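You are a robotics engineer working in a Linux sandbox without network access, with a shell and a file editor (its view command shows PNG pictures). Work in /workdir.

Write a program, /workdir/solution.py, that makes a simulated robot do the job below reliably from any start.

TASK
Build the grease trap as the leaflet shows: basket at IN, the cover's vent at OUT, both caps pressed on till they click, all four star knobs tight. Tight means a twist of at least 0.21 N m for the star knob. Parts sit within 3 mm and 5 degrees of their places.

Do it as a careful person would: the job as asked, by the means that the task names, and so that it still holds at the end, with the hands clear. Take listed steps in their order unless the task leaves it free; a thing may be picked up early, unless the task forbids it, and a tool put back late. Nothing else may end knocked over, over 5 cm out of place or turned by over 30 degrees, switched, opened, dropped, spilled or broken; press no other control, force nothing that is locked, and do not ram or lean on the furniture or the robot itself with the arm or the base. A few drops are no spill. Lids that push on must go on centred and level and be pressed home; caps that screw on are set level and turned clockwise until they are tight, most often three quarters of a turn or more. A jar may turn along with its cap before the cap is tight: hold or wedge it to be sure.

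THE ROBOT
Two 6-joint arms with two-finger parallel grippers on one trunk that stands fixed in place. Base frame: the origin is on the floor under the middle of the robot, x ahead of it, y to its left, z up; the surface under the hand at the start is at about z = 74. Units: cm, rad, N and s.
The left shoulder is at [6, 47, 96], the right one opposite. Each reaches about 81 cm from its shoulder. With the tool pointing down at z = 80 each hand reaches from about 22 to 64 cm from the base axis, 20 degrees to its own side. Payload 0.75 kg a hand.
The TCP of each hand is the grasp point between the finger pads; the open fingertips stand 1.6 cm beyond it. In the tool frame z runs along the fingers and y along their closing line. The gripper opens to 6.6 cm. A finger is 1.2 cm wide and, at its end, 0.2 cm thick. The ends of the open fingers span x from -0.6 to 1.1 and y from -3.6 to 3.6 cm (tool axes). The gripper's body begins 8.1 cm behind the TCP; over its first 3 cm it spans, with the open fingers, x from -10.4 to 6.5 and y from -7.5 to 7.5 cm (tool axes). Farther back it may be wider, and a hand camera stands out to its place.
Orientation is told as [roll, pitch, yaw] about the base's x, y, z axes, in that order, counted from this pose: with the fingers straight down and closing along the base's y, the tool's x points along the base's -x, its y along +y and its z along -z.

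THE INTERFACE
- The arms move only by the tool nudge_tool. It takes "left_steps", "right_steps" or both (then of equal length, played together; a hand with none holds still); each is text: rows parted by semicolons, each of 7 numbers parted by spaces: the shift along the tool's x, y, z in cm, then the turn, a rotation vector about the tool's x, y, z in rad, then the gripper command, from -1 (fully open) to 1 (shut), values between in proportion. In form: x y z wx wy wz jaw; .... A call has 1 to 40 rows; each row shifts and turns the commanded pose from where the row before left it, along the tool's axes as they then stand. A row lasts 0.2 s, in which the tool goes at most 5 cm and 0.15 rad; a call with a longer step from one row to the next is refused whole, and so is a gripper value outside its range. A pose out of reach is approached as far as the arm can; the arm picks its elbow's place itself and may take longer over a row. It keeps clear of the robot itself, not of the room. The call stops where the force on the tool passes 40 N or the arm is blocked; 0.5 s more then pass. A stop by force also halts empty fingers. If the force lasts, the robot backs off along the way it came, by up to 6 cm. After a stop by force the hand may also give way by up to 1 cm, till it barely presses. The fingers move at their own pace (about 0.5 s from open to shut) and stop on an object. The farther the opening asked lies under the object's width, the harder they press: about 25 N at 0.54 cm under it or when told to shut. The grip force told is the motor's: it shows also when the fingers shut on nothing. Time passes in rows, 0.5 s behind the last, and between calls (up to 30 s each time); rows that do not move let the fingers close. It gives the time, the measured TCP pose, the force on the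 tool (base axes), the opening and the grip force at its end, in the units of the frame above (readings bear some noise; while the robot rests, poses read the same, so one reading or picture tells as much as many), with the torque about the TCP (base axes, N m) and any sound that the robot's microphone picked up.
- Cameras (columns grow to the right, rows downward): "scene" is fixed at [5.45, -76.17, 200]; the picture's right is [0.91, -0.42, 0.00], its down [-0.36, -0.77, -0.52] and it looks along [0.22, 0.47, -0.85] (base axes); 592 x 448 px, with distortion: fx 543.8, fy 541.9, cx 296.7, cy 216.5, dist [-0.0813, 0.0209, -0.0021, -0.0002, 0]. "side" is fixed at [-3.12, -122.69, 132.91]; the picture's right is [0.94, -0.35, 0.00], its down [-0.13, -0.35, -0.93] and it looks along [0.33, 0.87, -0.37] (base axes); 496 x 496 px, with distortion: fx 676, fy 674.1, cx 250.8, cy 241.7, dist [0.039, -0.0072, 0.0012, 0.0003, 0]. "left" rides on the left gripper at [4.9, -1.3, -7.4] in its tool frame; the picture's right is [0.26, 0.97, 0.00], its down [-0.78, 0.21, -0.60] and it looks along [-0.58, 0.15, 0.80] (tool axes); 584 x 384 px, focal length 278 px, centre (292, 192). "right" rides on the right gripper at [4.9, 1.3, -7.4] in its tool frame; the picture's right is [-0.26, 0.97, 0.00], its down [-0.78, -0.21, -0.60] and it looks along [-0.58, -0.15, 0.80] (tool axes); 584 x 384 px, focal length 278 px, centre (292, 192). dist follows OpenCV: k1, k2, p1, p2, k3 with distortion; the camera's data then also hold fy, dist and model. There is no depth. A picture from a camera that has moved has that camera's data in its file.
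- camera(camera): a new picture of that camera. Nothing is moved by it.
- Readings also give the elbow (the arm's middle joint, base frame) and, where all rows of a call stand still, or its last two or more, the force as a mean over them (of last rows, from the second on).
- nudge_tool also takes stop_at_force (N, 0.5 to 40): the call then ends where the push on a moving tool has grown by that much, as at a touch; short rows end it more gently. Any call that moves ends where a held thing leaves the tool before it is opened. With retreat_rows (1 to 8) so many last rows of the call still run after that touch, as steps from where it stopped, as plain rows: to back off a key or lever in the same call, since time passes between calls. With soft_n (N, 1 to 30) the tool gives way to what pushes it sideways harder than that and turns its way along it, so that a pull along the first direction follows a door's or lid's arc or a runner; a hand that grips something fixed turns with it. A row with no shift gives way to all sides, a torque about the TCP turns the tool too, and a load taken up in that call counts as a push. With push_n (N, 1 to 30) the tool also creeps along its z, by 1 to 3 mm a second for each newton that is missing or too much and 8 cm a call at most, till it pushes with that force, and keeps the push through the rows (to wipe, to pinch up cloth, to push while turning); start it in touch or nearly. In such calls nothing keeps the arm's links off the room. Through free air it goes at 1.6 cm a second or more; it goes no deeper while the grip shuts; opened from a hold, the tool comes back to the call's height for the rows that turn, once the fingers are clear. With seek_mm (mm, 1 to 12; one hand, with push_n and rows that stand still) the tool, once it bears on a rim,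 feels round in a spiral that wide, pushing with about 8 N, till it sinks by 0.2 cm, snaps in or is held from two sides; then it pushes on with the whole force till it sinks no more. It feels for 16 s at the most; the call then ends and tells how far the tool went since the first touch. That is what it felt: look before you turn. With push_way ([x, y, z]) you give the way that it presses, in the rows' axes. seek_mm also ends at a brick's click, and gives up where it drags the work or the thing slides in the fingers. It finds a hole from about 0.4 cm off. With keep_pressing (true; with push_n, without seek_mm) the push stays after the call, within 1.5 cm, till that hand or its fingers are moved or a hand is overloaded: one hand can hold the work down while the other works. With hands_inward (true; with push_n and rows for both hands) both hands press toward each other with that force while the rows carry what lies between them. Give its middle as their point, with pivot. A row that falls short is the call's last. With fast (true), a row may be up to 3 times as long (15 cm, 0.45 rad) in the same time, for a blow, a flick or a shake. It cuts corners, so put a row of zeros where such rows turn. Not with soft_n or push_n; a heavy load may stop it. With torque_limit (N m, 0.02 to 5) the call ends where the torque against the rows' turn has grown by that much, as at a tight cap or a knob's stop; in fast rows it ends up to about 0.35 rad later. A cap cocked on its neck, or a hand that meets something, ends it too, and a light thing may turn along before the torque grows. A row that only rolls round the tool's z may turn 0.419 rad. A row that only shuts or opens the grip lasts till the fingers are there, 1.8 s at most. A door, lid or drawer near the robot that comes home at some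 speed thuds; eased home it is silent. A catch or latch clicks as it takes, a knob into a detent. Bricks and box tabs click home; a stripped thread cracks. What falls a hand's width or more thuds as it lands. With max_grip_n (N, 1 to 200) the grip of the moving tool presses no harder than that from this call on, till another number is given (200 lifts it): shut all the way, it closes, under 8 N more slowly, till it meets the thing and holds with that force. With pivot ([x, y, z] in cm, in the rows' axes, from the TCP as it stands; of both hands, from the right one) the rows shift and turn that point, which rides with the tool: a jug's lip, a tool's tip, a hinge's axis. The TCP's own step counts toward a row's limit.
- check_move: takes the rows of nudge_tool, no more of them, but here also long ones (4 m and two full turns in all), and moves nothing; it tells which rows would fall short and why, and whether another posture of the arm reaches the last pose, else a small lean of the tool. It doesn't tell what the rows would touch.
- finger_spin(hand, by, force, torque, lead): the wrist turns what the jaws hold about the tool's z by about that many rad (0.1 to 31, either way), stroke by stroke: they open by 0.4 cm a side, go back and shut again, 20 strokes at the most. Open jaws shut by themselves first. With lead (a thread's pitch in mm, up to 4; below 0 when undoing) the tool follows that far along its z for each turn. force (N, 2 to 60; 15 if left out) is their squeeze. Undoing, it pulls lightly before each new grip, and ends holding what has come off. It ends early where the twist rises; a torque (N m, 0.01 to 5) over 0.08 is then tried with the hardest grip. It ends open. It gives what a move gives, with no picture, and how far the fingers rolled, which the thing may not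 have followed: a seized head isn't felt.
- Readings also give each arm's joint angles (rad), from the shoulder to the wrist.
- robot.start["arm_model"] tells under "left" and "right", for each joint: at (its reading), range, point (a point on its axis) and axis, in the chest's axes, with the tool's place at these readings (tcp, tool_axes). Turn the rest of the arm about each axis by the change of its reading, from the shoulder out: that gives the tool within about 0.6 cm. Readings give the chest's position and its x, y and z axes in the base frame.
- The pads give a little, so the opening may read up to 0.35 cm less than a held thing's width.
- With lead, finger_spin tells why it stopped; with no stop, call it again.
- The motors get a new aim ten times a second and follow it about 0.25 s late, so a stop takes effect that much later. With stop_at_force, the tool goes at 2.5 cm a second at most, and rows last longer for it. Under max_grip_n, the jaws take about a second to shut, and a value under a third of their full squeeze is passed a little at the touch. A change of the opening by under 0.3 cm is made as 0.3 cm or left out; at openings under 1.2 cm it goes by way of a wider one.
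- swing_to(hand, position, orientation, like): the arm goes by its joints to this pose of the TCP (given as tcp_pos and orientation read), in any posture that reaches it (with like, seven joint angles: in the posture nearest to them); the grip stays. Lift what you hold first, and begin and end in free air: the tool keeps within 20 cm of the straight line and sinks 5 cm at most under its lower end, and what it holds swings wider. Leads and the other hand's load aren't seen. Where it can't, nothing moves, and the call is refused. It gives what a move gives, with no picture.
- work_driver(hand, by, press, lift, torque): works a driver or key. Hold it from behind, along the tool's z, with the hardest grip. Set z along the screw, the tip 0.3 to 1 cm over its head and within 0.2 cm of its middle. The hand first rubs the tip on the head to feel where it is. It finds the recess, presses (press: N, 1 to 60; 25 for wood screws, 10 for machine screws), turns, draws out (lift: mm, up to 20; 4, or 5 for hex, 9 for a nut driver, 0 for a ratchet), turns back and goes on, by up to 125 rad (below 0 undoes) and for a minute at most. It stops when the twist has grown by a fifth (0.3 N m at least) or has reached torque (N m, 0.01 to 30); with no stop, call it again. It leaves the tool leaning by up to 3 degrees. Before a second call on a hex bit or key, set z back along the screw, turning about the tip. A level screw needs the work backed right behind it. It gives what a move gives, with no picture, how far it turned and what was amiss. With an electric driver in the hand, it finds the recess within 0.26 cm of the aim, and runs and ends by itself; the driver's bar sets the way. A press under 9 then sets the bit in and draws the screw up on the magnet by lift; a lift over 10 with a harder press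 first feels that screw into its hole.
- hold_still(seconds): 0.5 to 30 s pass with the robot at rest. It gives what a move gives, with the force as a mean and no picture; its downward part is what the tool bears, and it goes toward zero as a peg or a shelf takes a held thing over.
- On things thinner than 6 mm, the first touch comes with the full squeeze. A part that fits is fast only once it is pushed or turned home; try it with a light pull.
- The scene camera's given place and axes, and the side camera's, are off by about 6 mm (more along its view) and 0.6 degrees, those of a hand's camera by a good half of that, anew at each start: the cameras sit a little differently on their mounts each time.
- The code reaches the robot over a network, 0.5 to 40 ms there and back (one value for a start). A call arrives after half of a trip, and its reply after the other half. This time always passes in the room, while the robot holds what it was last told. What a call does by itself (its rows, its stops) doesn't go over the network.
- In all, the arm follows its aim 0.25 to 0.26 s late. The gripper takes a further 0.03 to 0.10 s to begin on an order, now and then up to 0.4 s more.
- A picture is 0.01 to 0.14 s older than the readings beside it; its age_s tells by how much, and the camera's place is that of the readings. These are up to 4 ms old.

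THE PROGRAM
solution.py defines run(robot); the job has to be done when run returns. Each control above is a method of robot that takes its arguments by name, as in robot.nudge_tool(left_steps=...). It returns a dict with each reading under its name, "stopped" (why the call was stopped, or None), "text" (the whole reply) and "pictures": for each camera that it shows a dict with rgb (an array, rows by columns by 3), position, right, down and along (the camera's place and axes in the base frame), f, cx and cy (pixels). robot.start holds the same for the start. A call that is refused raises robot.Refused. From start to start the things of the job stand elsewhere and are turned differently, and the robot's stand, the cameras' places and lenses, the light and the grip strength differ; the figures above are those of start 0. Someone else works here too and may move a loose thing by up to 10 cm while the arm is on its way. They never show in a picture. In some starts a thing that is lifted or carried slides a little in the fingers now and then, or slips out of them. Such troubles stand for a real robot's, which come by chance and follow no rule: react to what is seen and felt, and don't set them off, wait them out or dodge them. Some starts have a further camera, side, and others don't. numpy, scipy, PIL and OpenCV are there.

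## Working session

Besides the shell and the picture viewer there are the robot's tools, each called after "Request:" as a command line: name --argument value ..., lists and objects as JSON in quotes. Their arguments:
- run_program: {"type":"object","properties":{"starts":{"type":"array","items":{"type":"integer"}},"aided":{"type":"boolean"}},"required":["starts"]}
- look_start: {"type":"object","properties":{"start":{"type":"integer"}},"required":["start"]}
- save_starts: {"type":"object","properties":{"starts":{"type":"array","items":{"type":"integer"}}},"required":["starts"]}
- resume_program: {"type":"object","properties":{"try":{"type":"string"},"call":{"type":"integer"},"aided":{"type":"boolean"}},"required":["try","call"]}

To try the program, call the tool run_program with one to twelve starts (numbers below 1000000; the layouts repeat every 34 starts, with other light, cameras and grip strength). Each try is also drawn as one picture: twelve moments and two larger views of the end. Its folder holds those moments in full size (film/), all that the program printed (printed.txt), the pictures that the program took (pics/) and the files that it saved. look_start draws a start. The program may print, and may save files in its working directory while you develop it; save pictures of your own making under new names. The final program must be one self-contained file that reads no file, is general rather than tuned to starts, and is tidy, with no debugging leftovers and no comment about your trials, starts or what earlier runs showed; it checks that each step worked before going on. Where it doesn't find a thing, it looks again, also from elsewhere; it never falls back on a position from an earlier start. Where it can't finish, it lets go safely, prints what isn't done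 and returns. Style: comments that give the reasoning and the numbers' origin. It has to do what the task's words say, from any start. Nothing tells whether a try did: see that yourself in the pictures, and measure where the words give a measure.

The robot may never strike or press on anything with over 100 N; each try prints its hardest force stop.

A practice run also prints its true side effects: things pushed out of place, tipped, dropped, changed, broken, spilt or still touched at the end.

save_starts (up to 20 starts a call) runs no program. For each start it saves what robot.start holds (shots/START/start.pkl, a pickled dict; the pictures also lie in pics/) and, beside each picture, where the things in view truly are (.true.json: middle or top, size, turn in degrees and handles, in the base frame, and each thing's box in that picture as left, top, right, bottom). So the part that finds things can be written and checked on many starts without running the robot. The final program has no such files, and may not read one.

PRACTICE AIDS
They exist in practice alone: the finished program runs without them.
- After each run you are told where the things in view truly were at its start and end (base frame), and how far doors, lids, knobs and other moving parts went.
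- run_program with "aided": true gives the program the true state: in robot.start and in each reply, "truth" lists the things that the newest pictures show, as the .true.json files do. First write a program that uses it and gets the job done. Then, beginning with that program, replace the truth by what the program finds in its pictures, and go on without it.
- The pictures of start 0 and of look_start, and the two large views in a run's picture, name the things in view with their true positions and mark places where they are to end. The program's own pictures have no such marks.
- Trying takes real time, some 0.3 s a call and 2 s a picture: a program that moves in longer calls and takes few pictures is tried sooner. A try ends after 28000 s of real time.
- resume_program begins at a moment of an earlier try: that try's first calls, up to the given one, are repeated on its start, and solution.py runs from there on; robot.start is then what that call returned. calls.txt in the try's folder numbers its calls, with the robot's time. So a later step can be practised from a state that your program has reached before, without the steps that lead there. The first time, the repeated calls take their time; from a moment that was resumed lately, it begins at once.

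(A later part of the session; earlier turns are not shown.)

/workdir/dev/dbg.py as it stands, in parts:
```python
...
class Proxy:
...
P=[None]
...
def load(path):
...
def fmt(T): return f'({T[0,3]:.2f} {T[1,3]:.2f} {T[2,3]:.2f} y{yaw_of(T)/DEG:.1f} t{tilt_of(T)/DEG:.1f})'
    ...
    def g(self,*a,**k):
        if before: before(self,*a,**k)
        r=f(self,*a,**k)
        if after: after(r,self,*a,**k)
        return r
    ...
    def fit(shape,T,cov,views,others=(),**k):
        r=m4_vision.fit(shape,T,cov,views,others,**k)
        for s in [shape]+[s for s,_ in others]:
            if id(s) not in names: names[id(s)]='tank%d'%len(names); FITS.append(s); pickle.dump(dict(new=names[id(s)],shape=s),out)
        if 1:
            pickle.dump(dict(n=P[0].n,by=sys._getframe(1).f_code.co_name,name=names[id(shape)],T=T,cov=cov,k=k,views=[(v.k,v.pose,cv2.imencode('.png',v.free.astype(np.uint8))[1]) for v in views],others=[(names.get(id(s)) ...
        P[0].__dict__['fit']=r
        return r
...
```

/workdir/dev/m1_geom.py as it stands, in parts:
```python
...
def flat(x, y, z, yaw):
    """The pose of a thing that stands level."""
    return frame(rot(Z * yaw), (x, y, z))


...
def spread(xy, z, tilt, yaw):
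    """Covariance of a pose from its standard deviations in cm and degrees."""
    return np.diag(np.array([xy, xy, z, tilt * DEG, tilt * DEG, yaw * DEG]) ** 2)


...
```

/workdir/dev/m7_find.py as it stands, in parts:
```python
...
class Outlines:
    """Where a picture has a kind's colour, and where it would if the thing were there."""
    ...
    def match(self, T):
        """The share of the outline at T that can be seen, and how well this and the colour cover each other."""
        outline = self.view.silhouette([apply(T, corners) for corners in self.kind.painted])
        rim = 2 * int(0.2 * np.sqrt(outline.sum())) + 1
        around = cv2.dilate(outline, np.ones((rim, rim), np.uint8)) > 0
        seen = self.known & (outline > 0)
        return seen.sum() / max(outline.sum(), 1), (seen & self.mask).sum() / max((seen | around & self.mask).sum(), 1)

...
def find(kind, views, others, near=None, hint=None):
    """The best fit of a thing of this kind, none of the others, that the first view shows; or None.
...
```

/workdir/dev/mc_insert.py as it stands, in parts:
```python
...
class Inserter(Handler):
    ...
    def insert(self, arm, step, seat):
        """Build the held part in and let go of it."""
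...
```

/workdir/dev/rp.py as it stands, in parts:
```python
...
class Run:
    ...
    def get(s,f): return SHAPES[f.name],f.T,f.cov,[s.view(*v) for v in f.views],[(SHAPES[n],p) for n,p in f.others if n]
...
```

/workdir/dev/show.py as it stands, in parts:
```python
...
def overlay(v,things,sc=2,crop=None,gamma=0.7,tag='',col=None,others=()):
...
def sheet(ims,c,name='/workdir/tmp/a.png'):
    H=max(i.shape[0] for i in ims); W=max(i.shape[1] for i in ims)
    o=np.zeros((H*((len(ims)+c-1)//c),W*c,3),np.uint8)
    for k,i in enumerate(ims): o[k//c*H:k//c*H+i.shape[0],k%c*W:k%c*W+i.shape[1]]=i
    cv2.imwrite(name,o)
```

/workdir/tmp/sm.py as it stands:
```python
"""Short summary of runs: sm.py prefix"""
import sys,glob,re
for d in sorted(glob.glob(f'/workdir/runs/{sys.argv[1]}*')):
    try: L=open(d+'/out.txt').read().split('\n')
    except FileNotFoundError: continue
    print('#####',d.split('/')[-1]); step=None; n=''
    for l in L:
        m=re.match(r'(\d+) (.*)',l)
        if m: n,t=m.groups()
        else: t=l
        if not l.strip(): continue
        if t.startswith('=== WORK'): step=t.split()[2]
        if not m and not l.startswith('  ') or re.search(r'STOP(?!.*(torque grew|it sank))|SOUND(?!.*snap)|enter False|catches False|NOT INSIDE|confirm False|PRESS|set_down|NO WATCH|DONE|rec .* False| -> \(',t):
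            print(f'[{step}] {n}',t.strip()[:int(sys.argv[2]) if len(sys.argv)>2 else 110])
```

```bash
cd /workdir; sed -i 's/| -> \\(/|station.* -> \\(/' tmp/sm.py; grep -n "station" tmp/sm.py | cut -c1-200; awk '$1>=140 && $1<=290' runs/032_start0/out.txt | cut -c1-130 | head -90
```

```text
13:        if not m and not l.startswith('  ') or re.search(r'STOP(?!.*(torque grew|it sank))|SOUND(?!.*snap)|enter False|catches False|NOT INSIDE|confirm False|PRESS|set_down|NO WATCH|DONE|rec .* Fal
142   confirm True 0.67 n251 (-10.09 -8.91 13.91 y-6.4 t0.6) E[-0.04 -0.27  0.16] Y85 T0 | tank (32.93 1.11 74.33 y-89.0 t0.1) E[-
142  strokes left range 325
142  station (32.9,1.1,-89) -> None
142 === SCREW
142 CK screw1 346s cpu47
142  strokes left range 325
146    knob (-10.00 -8.90 14.04 y-6.3 t0.0) [([23.9, 11.2, 88.9], 85.0)]
153    twist 0.12 2.71 q6 -2.79
156    knob (-10.00 -8.90 13.82 y-134.6 t0.0) [([23.8, 11.1, 88.8], 137.0)]
162    twist 0.09 2.74 q6 -2.79
165    knob (-10.00 -8.90 13.74 y-126.3 t0.0) [([24.0, 11.0, 88.7], -155.0)]
170    twist 0.10 2.83 q6 -2.79
173    knob (-10.00 -8.90 13.66 y-135.3 t0.0) [([23.9, 11.0, 88.6], -104.0)]
179    twist 0.11 2.71 q6 -2.79
182    knob (-10.00 -8.90 13.58 y-133.7 t0.0) [([24.0, 10.9, 88.6], -42.0)]
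186    twist 0.06 2.83 q6 -2.80
189    knob (-10.00 -8.90 13.51 y-134.1 t0.0) [([24.0, 10.8, 88.5], 17.0)]
193    twist 0.13 2.83 q6 -2.80
196    knob (-10.00 -8.90 13.42 y-135.5 t0.0) [([23.9, 10.8, 88.4], 76.0)]
199    twist 0.08 2.71 q6 -2.78
202    knob (-10.00 -8.90 13.33 y-134.8 t0.0) [([23.9, 10.8, 88.3], 137.0)]
205    STOP nudge_tool stopped in row 7 (left hand): the torque grew by the amount asked; the commanded pose is now the measured o
206    twist 0.28 2.71 q6 1.59
207    twist 0.35 2.71 q6 1.53
208    twist 0.39 2.74 q6 1.48
209    twist 0.40 2.74 q6 1.42
210    twist 0.41 2.76 q6 1.36
211    twist 0.35 2.78 q6 1.30
212    twist 0.27 2.81 q6 1.24
213    twist 0.32 2.81 q6 1.17
214    twist 0.16 2.78 q6 1.11
215    twist 0.12 2.74 q6 1.05
216    twist 0.23 2.69 q6 0.99
217    twist 0.26 2.66 q6 0.93
218    twist 0.30 2.66 q6 0.87
221    knob (-10.00 -8.90 13.28 y118.4 t0.0) [([24.3, 10.8, 88.3], 89.0)]
225    STOP nudge_tool stopped in row 3 (left hand): the torque grew by the amount asked; the commanded pose is now the measured o
226    twist 0.36 2.74 q6 2.59
227    twist 0.41 2.76 q6 2.53
228    twist 0.36 2.78 q6 2.48
229    twist 0.36 2.81 q6 2.42
230    twist 0.35 2.81 q6 2.35
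231    twist 0.09 2.76 q6 2.29
232    twist 0.17 2.71 q6 2.23
233    twist 0.20 2.69 q6 2.17
234    twist 0.27 2.66 q6 2.11
235    twist 0.34 2.66 q6 2.06
236    twist 0.19 2.62 q6 1.99
237    twist -0.12 2.47 q6 1.92
238    twist 0.01 2.38 q6 1.86
241    knob (-10.00 -8.90 13.29 y175.4 t0.0) [([24.3, 11.0, 88.3], 86.0)]
244    STOP nudge_tool stopped in row 3 (left hand): the torque grew by the amount asked; the commanded pose is now the measured o
245    twist 0.35 2.74 q6 2.51
246    twist 0.38 2.76 q6 2.44
247    twist 0.32 2.76 q6 2.38
248    twist 0.18 2.74 q6 2.31
249    twist 0.16 2.69 q6 2.26
250    twist 0.14 2.62 q6 2.20
251    twist 0.26 2.59 q6 2.15
252    twist 0.32 2.57 q6 2.09
253    twist 0.28 2.47 q6 2.03
254    twist 0.22 1.56 q6 1.96
255    STOP nudge_tool stopped in row 5 (left hand): the held thing left the tool; the commanded pose is now the measured one
255    twist -0.00 0.0 q6 1.89
256    twist 0.13 0.0 q6 1.82
257    twist 0.11 0.0 q6 1.77
260  RECOVER False
266  rec closed tank True (33.15 1.39 74.27 y-92.6 t0.1) E[-0.12 -0.21  0.1 ] Y-92 T0
266 === WORK 1 star knob
266 CK step1 662s cpu51
266  strokes left range 325
266  station (33.1,1.4,-93) -> None
266 === SCREW
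266 CK screw1 662s cpu51
266  strokes left range 325
268    knob (-10.00 -8.90 13.46 y174.0 t0.0) [([24.8, 12.0, 88.3], 82.0)]
272    STOP nudge_tool stopped in row 3 (left hand): the torque grew by the amount asked; the commanded pose is now the measured o
273    twist 0.27 2.74 q6 2.40
274    twist 0.32 2.74 q6 2.35
275    twist 0.08 2.74 q6 2.28
276    twist 0.31 2.71 q6 2.23
277    twist 0.14 2.64 q6 2.16
278    twist 0.18 2.57 q6 2.10
279    twist 0.28 2.52 q6 2.05
280    twist 0.34 2.52 q6 1.99
281    twist 0.54 2.45 q6 1.94
282    twist 0.58 2.45 q6 1.88
285    knob (-10.00 -8.90 13.36 y170.0 t0.0) [([25.2, 12.4, 88.3], 77.0)]
285  screwed (-10.00 -8.90 13.36 y170.0 t0.0) E[-0.17 -0.3   0.16] Y77 T0
285 === WORK 2 star knob
```

```bash
cd /workdir; python tmp/sm.py 032_start1 120 | grep -v "catches False" | head -60; awk '$1>=843' runs/032_start14/out.txt | cut -c1-200;  awk '$1>=710' runs/032_start16/out.txt | cut -c1-200
```

```text
##### 032_start1
[0] 57 station (49.8,-3.8,-2) -> (48.0,-2.0,-40)
[0] 99 confirm False 0.62 n666 (-0.96 -0.24 12.92 y0.9 t0.5) E[-0.03 -0.35 -0.06] Y-38 T1 | tank (48.24 -1.95 74.19 y-39.4 t0.2
[0] 104 confirm False 0.74 n1039 (-0.94 -0.26 12.83 y1.0 t0.3) E[-0.01 -0.36  0.05] Y-38 T0 | tank (48.24 -1.95 74.19 y-39.4 t0.
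[0] 104 cover: the cover is not seen in its place
[2] 225 station (47.8,-1.6,-40) -> (42.0,-0.5,100)
[2] 386 star knob: the tank is no longer where it was
[3] 419 station (42.3,-0.1,95) -> (46.5,-2.0,170)
[3] 617 star knob: the knob does not go on its stud
[4] 713 star knob: no grasp reaches the star knob and its place
[4] 721 star knob: no grasp reaches the star knob and its place
[4] 729 star knob: no grasp reaches the star knob and its place
[4] 737 star knob: no grasp reaches the star knob and its place
[4] 745 star knob: no grasp reaches the star knob and its place
[4] 753 star knob: no grasp reaches the star knob and its place
[4] 761 star knob: no grasp reaches the star knob and its place
[4] 761 m1_geom.Setback: 7 tries were in vain
##### 032_start14
[0] 58 station (46.5,-2.2,-103) -> (39.0,-0.5,-90)
[2] 267 station (38.8,0.6,-88) -> (45.0,-5.0,160)
[4] 542 star knob: the tank is no longer where it was
[4] 742 star knob: the tank is no longer where it was
[4] 772 STOP nudge_tool stopped in row 5 (right hand): the held thing left the tool; the commanded pose is now the measured one
[4] 776 star knob: the tank is no longer where it was
[4] 787 station (43.9,2.6,160) -> (45.0,-5.0,170)
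[5] 853 SOUND heard: pop pop
[5] 858 DONE 1986.2
##### 032_start16
[2] 360 station (44.7,5.6,-84) -> (42.0,7.0,130)
[5] 723 DONE 1752.9
star knob: the tank is no longer where it was
star knob: the tank is no longer where it was
star knob: the tank is no longer where it was
843   sight (-0.22 0.10 3.19 y-0.2 t0.6) -> (-0.34 0.08 3.33 y-0.5 t0.4) E[ 0.66 -0.38 -0.1 ] Y-101 T1 | tank (45.13 -4.84 74.13 y166.5 t0.1) E[ 0.61 -0.47 -0.04] Y167 T0 [-4.2  6.9 -0.3]
845   held 0.76 n32 hold [ 0.27 -0.    2.04] -16 2.72
846   sight (0.04 -0.12 1.72 y0.1 t0.2) -> (0.03 -0.10 1.70 y0.2 t0.1) E[ 0.66 -0.4  -0.13] Y-100 T2 | tank (45.13 -4.82 74.14 y166.4 t0.2) E[ 0.59 -0.45 -0.03] Y167 T0 [ 1.8 -1.1  1.9]
850   before (0.03 -0.07 1.55 y-179.8 t0.1)
851   prepush [ 0.4 -1.1  6.4]
852    SOUND heard: snap snap
852   push 30 {} True heard: snap
852   enter True height -0.09 (-0.89 0.87 -0.08 y-179.5 t4.4) [-2.9  6.9 36.3]
852   release (8.71 0.87 13.57 y-179.5 t4.4) [-2.9  6.9 36.3] 2.65
853    SOUND heard: pop pop
856   confirm True 0.64 n98 (9.61 0.01 13.85 y180.0 t0.7) E[ 0.69 -0.31 -0.29] Y-107 T0 | tank (44.79 -4.75 74.08 y164.7 t0.1) E[ 0.65 -0.44 -0.09] Y165 T0
858 DONE 1986.2
710   sight (-0.27 -0.00 3.14 y0.3 t0.7) -> (-0.47 0.18 3.26 y0.4 t1.4) E[ 0.5   0.11 -0.15] Y101 T1 | tank (42.68 7.91 74.14 y132.5 t0.1) E[ 0.4   0.03 -0.03] Y133 T0 [-4.7  5.9 -0.4]
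712   held 0.76 n34 hold [-0.05  0.07  2.29] -1 2.73
713   sight (0.09 0.11 1.55 y-0.2 t0.4) -> (0.09 0.04 1.49 y-0.2 t1.1) E[ 0.58  0.15 -0.1 ] Y100 T2 | tank (42.65 7.90 74.16 y132.5 t0.3) E[ 0.41  0.06 -0.01] Y133 T0 [ 1.8 -1.9  2.1]
715   before (-0.02 -0.07 1.49 y150.0 t0.2)
716    SOUND heard: snap snap
716   enter True height -0.08 (-0.09 -0.06 -0.08 y150.0 t0.2) [-0.3 -1.   9.8]
716   release (9.51 -0.06 13.57 y150.0 t0.2) [-0.3 -1.   9.8] 2.73
720   confirm True 0.68 n130 (9.66 0.05 13.75 y150.0 t0.5) E[ 0.56  0.2  -0.04] Y101 T0 | tank (42.58 7.90 74.19 y132.4 t0.8) E[0.44 0.11 0.02] Y133 T0
723 DONE 1752.9
```

```bash
cd /workdir; for s in 1 14 16; do echo == $s; grep -E "twist|screwed|STOP.*torque" runs/032_start$s/out.txt | awk '/STOP/{printf "\n   |"} /twist/{printf " %s(%s)",$3,$4} /screwed/{printf " DONE\n"}' | cut -c1-260; done
```

```text
== 1
 0.11(2.81) 0.11(2.7) 0.07(2.77) 0.11(2.81) 0.13(2.7) 0.08(2.81) 0.07(2.81)
   | 0.33(2.74) 0.45(2.74) 0.47(2.74) DONE
 0.09(2.7) 0.12(2.74) 0.06(2.77) 0.13(2.7) 0.12(2.81) 0.12(2.81) 0.16(2.74)
   | 0.36(2.7) 0.42(2.74) 0.39(2.74) 0.38(2.74) 0.44(2.74) 0.21(2.7) 0.17(2.66) 0.19(2.63) 0.22(2.55) 0.23(2.52) 0.30(2.52) 0.29(2.44) 0.45(2.44)
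   | 0.35(2.7) 0.35(2.74) 0.38(2.74) 0.12(2.7) 0.37(2.66) 0.14(2.59) 0.18(2.55) 0.31(2.52) 0.33(2.48) 0.24(2.44) 0.54(2.44) 0.57(2.44) DONE
 0.12(2.81) 0.11(2.81) 0.09(2.7) 0.09(2.81) 0.12(2.81) 0.11(2.7) 0.11(2.81)
   | 0.44(2.81) 0.44(2.81) DONE
== 14
 0.10(2.72) 0.14(2.81) 0.13(2.79) 0.16(2.72) 0.13(2.81) 0.10(2.83) 0.12(2.72)
   | 0.21(2.72) 0.33(2.72) 0.38(2.72) 0.40(2.72) 0.37(2.72) 0.50(2.72) 0.47(2.74) DONE
 0.10(2.72) 0.09(2.79) 0.08(2.79) 0.08(2.72) 0.13(2.75) 0.09(2.77) 0.14(2.72)
   | 0.21(2.72) 0.28(2.72) 0.30(2.72) 0.34(2.72) 0.33(2.72) 0.41(2.72) 0.46(2.74) DONE
 0.13(2.75) 0.11(2.77) 0.06(2.72) 0.12(2.81) 0.09(2.83) 0.07(2.72) 0.11(2.81)
   | 0.30(2.83) 0.37(2.83) 0.39(2.83) 0.39(2.83) 0.40(2.83) 0.30(2.83) 0.30(2.83) 0.26(2.83) 0.21(2.81) 0.17(2.74) 0.23(2.72) 0.42(2.72) 0.49(2.72) DONE
 0.10(2.72) 0.12(2.81) 0.11(2.77) 0.06(2.72) 0.10(2.75) 0.12(2.79) 0.11(2.72)
   | 0.32(2.72) 0.39(2.72) 0.45(2.72) 0.39(2.74) 0.39(2.74) 0.35(2.75) 0.37(2.75) 0.16(2.74) 0.11(2.68) 0.13(2.63) 0.22(2.57) 0.31(2.56) 0.24(2.47)
   | 0.10(0.0) 0.07(0.0) 0.04(0.0) 0.09(0.0) 0.05(0.0) 0.11(0.0) 0.10(0.0) 0.08(0.0) 0.12(0.0) 0.07(0.0) 0.12(0.0) 0.13(0.0) 0.09(0.0)
   | 0.37(2.72) 0.41(2.72) 0.10(2.7) 0.07(2.63) 0.13(2.57) 0.20(2.52) 0.27(2.48) 0.35(2.47) 0.02(0.0) 0.08(0.0) 0.13(0.0) 0.12(0.0) 0.06(0.0)
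   | 0.11(2.66) 0.04(2.59) 0.10(2.54) 0.16(2.47) 0.18(2.41) 0.31(2.39) 0.37(2.3) 0.46(2.3) 0.61(2.3) DONE
== 16
 0.12(2.7) 0.10(2.81) 0.13(2.81) 0.12(2.7) 0.12(2.81) 0.08(2.81) 0.14(2.7)
   | 0.25(2.73) 0.26(2.7) 0.38(2.7) 0.33(2.7) 0.35(2.7) 0.38(2.73) 0.47(2.73) 0.49(2.73) DONE
 0.12(2.7) 0.12(2.78) 0.06(2.81) 0.11(2.7) 0.14(2.78) 0.13(2.81) 0.11(2.7)
   | 0.25(2.7) 0.32(2.7) 0.39(2.7) 0.42(2.7) 0.48(2.7) DONE
 0.10(2.78) 0.12(2.7) 0.09(2.78) 0.13(2.78) 0.06(2.7) 0.10(2.81) 0.11(2.81)
   | 0.34(2.7) 0.44(2.7) 0.42(2.73) DONE
 0.10(2.7) 0.10(2.81) 0.10(2.81) 0.10(2.7) 0.11(2.81) 0.10(2.81) 0.10(2.7)
   | 0.25(2.7) 0.30(2.7) 0.33(2.7) 0.36(2.7) 0.39(2.7) 0.49(2.73) 0.47(2.73) DONE
```

```bash
cd /workdir; export OMP_NUM_THREADS=1; awk '$1>=700 && $1<=722' runs/032_start1/out.txt | cut -c1-170 | tail -14; grep found runs/032_start1/out.txt | cut -c1-140; ls runs/032_start1/ck_*; cat > tmp/t38.py <<'EOF'
import sys; sys.path.insert(0,'dev')
from rp import *
import dbg; dbg.P[0]=SimpleNamespace(n=0)
w=dbg.load(sys.argv[1])
for t in w.things: print(t.name,fmt(t.pose),t.seat is not None)
EOF
python tmp/t38.py runs/032_start1/ck_717.pkl
```

```text
704    STOP nudge_tool stopped in row 9 (left hand): the torque grew by the amount asked; the commanded pose is now the measured one
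705    twist 0.44 2.81 q6 1.25
706    twist 0.44 2.81 q6 1.20
709    knob (10.00 -8.90 13.41 y-29.1 t0.0) [([38.3, 10.7, 88.3], 141.0)]
709  screwed (10.00 -8.90 13.41 y-29.1 t0.0) E[ 0.11 -0.47  0.14] Y141 T0
709 === WORK 4 star knob
709 CK step4 1619s cpu79
713  rec star knob True (41.44 49.74 74.03 y17.4 t0.0) E[ 0.44 -0.26  0.03] Y-42 T0
713  RECOVER False
717  rec closed tank True (46.60 -0.12 74.22 y169.8 t0.4) E[ 0.   -0.35  0.05] Y170 T0
717 === WORK 4 star knob
717 CK step4 1649s cpu96
721  rec star knob True (41.43 49.73 74.06 y17.3 t0.0) E[ 0.43 -0.27  0.06] Y-42 T0
721  RECOVER True
41  found full rack (54.72 -34.37 73.83 y-90.5 t0.4) E[-0.28 -0.48 -0.  ] Y-90 T0
41  found basket (70.34 -50.77 73.69 y88.6 t0.7) E[-0.31 -0.52 -0.31] Y-91 T0
41  found outlet tee (58.02 -50.42 75.45 y45.7 t58.3) E[-0.35 -0.44 -0.12] Y45 T58
49  found cover (68.14 32.26 74.84 y-19.4 t0.2) E[ 0.34 -0.54  0.06] Y-19 T0
49  found board (48.49 42.66 73.31 y-0.4 t0.2) truth?
49  found rodding cap (41.99 26.03 74.84 y15.0 t1.7) E[ 0.37 -0.3   0.09] Y179 T0
49  found vent cap (44.20 16.71 74.81 y15.1 t0.8) E[ 0.3  -0.4   0.01] Y-127 T0
51  found star knob (40.96 34.95 74.84 y-2.0 t0.5) E[ 0.37 -0.35  0.04] Y179 T0
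53  found star knob (41.35 49.74 74.04 y17.4 t3.8) E[ 0.4  -0.25  0.04] Y-42 T0
53  found star knob (47.15 34.79 74.84 y-1.7 t1.1) E[ 0.36 -0.33  0.04] Y179 T0
53  found star knob (47.35 41.37 74.85 y-1.7 t0.7) E[ 0.36 -0.33  0.05] Y179 T0
runs/032_start1/ck_108.pkl
runs/032_start1/ck_112.pkl
runs/032_start1/ck_122.pkl
runs/032_start1/ck_152.pkl
runs/032_start1/ck_220.pkl
runs/032_start1/ck_272.pkl
runs/032_start1/ck_306.pkl
runs/032_start1/ck_395.pkl
runs/032_start1/ck_415.pkl
runs/032_start1/ck_446.pkl
runs/032_start1/ck_53.pkl
runs/032_start1/ck_624.pkl
runs/032_start1/ck_650.pkl
runs/032_start1/ck_709.pkl
runs/032_start1/ck_717.pkl
runs/032_start1/ck_725.pkl
runs/032_start1/ck_733.pkl
runs/032_start1/ck_741.pkl
runs/032_start1/ck_749.pkl
runs/032_start1/ck_757.pkl
runs/032_start1/ck_81.pkl
closed tank (46.60 -0.12 74.22 y169.8 t0.4) False
rack (54.72 -34.37 74.00 y-90.5 t0.0) False
inlet pipe (45.79 -26.29 76.00 y-90.5 t0.0) False
weir plate (62.31 -23.88 74.80 y-90.5 t0.0) False
weir plate (62.28 -27.48 74.80 y-90.5 t0.0) False
scum plate (62.25 -31.08 74.80 y-90.5 t0.0) False
scum plate (62.22 -34.68 74.80 y-90.5 t0.0) False
basket (70.34 -50.77 73.69 y88.6 t0.7) False
outlet tee (58.02 -50.42 75.45 y45.7 t58.3) False
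board (48.49 42.66 74.00 y-0.4 t0.0) False
rodding cap (41.99 26.03 74.84 y15.0 t1.7) False
vent cap (44.20 16.71 74.81 y15.1 t0.8) False
star knob (41.44 49.74 74.03 y17.4 t0.0) False
```

```bash
cd /workdir; export OMP_NUM_THREADS=1; cat > tmp/t39.py <<'EOF'
import sys; sys.path.insert(0,'dev')
from rp import *
R=Run(sys.argv[1]); ims=[]
f=[f for f in R.fits if f.name=='board'][0]; sh,T,cov,views,others=R.get(f)
print(fmt(f.res[0]),f.res[1:],[n for n,_ in f.others])
true=flat(*eval(sys.argv[2]))
r=fit(sh,true,spread(1,0.4,1,2),views,others); print('true',fmt(r.pose),r.share,r.count,r.score)
for v in views:
    o=Outlines(v,KINDS['board'],others); g=find(KINDS['board'],[v],others)
    print(g and (fmt(g.pose),round(g.share,2),round(g.merit,2)),'match true',o.match(r.pose),'false',o.match(f.res[0]))
    v2=copy(v); v2.rgb=v.rgb.copy(); v2.rgb[o.mask]*=[0.7,1,0.7]
    ims.append(overlay(v2,[(sh,r.pose),(sh,f.res[0])],1,None,tag='',others=others))
sheet(ims,2)
EOF
python tmp/t39.py 032_start1 "54.5,30.2,74,-91*DEG"
```

```text
(48.49 42.66 73.31 y-0.4 t0.2) (np.float64(0.5201632266692088), 426) ['tank', 'rack', 'inlet pipe', 'weir plate', 'weir plate', 'scum plate', 'scum plate', 'basket', 'outlet tee', 'cover']
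true (54.60 30.10 73.96 y-91.6 t0.5) 0.6325614748415346 385 146.91057623454432
('(48.56 42.48 74.05 y-0.4 t0.1)', np.float64(0.8), np.float64(0.7)) match true (np.float64(0.9045319465081724), np.float64(0.48409286328460877)) false (np.float64(0.8378190513262526), np.float64(0.7808620285781214))
('(54.60 30.13 73.97 y88.3 t0.0)', np.float64(0.71), np.float64(0.49)) match true (np.float64(0.4818911993692717), np.float64(0.7572557024940091)) false (np.float64(0.8422296804319276), np.float64(0.38642691415313224))
('(54.56 30.03 73.86 y88.3 t0.2)', np.float64(0.57), np.float64(0.4)) match true (np.float64(0.4388899997778222), np.float64(0.8899704170245253)) false (np.float64(0.5975162714146779), np.float64(0.22232815330346076))
('(54.54 30.16 73.98 y88.4 t0.1)', np.float64(0.46), np.float64(0.37)) match true (np.float64(0.5378809188935771), np.float64(0.793999104343932)) false (np.float64(0.801828456463209), np.float64(0.3915153694049973))
```

View /workdir/tmp/a.png

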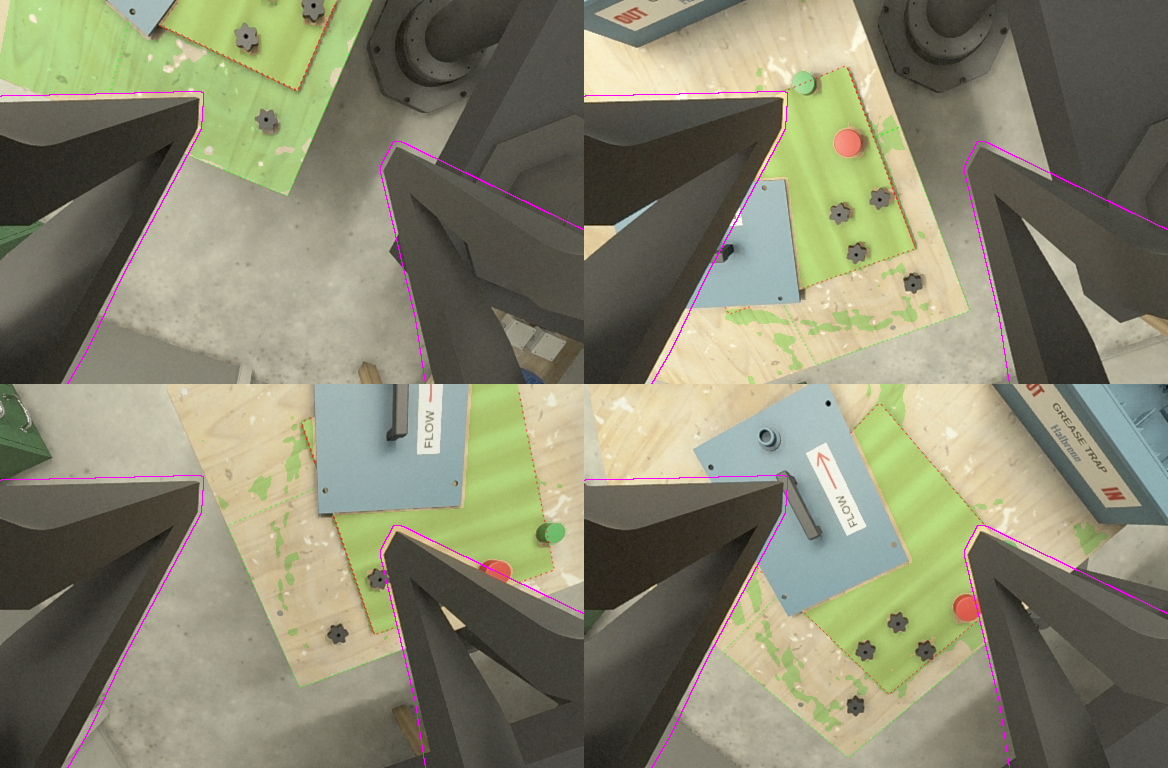

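```bash
cd /workdir; ls; wc -l dev/*.py; ls runs | tail -5
```

```text
dev
pics
runs
shots
solution.py
start0
tmp
    96 dev/base.py
    90 dev/dbg.py
    72 dev/drv.py
    20 dev/lab.py
    98 dev/m1_geom.py
   123 dev/m2_shape.py
   117 dev/m3_parts.py
   209 dev/m4_vision.py
   267 dev/m5_arm.py
    78 dev/m6_calib.py
   174 dev/m7_find.py
   284 dev/m8_world.py
   210 dev/m9_plan.py
   140 dev/ma_station.py
   122 dev/mb_handle.py
   331 dev/mc_insert.py
   101 dev/md_knob.py
    96 dev/me_main.py
    26 dev/offline.py
    42 dev/parfit.py
   159 dev/parts0.py
    16 dev/replay.py
    35 dev/rp.py
    24 dev/show.py
  2930 total
031_start16
032_start0
032_start1
032_start14
032_start16
```

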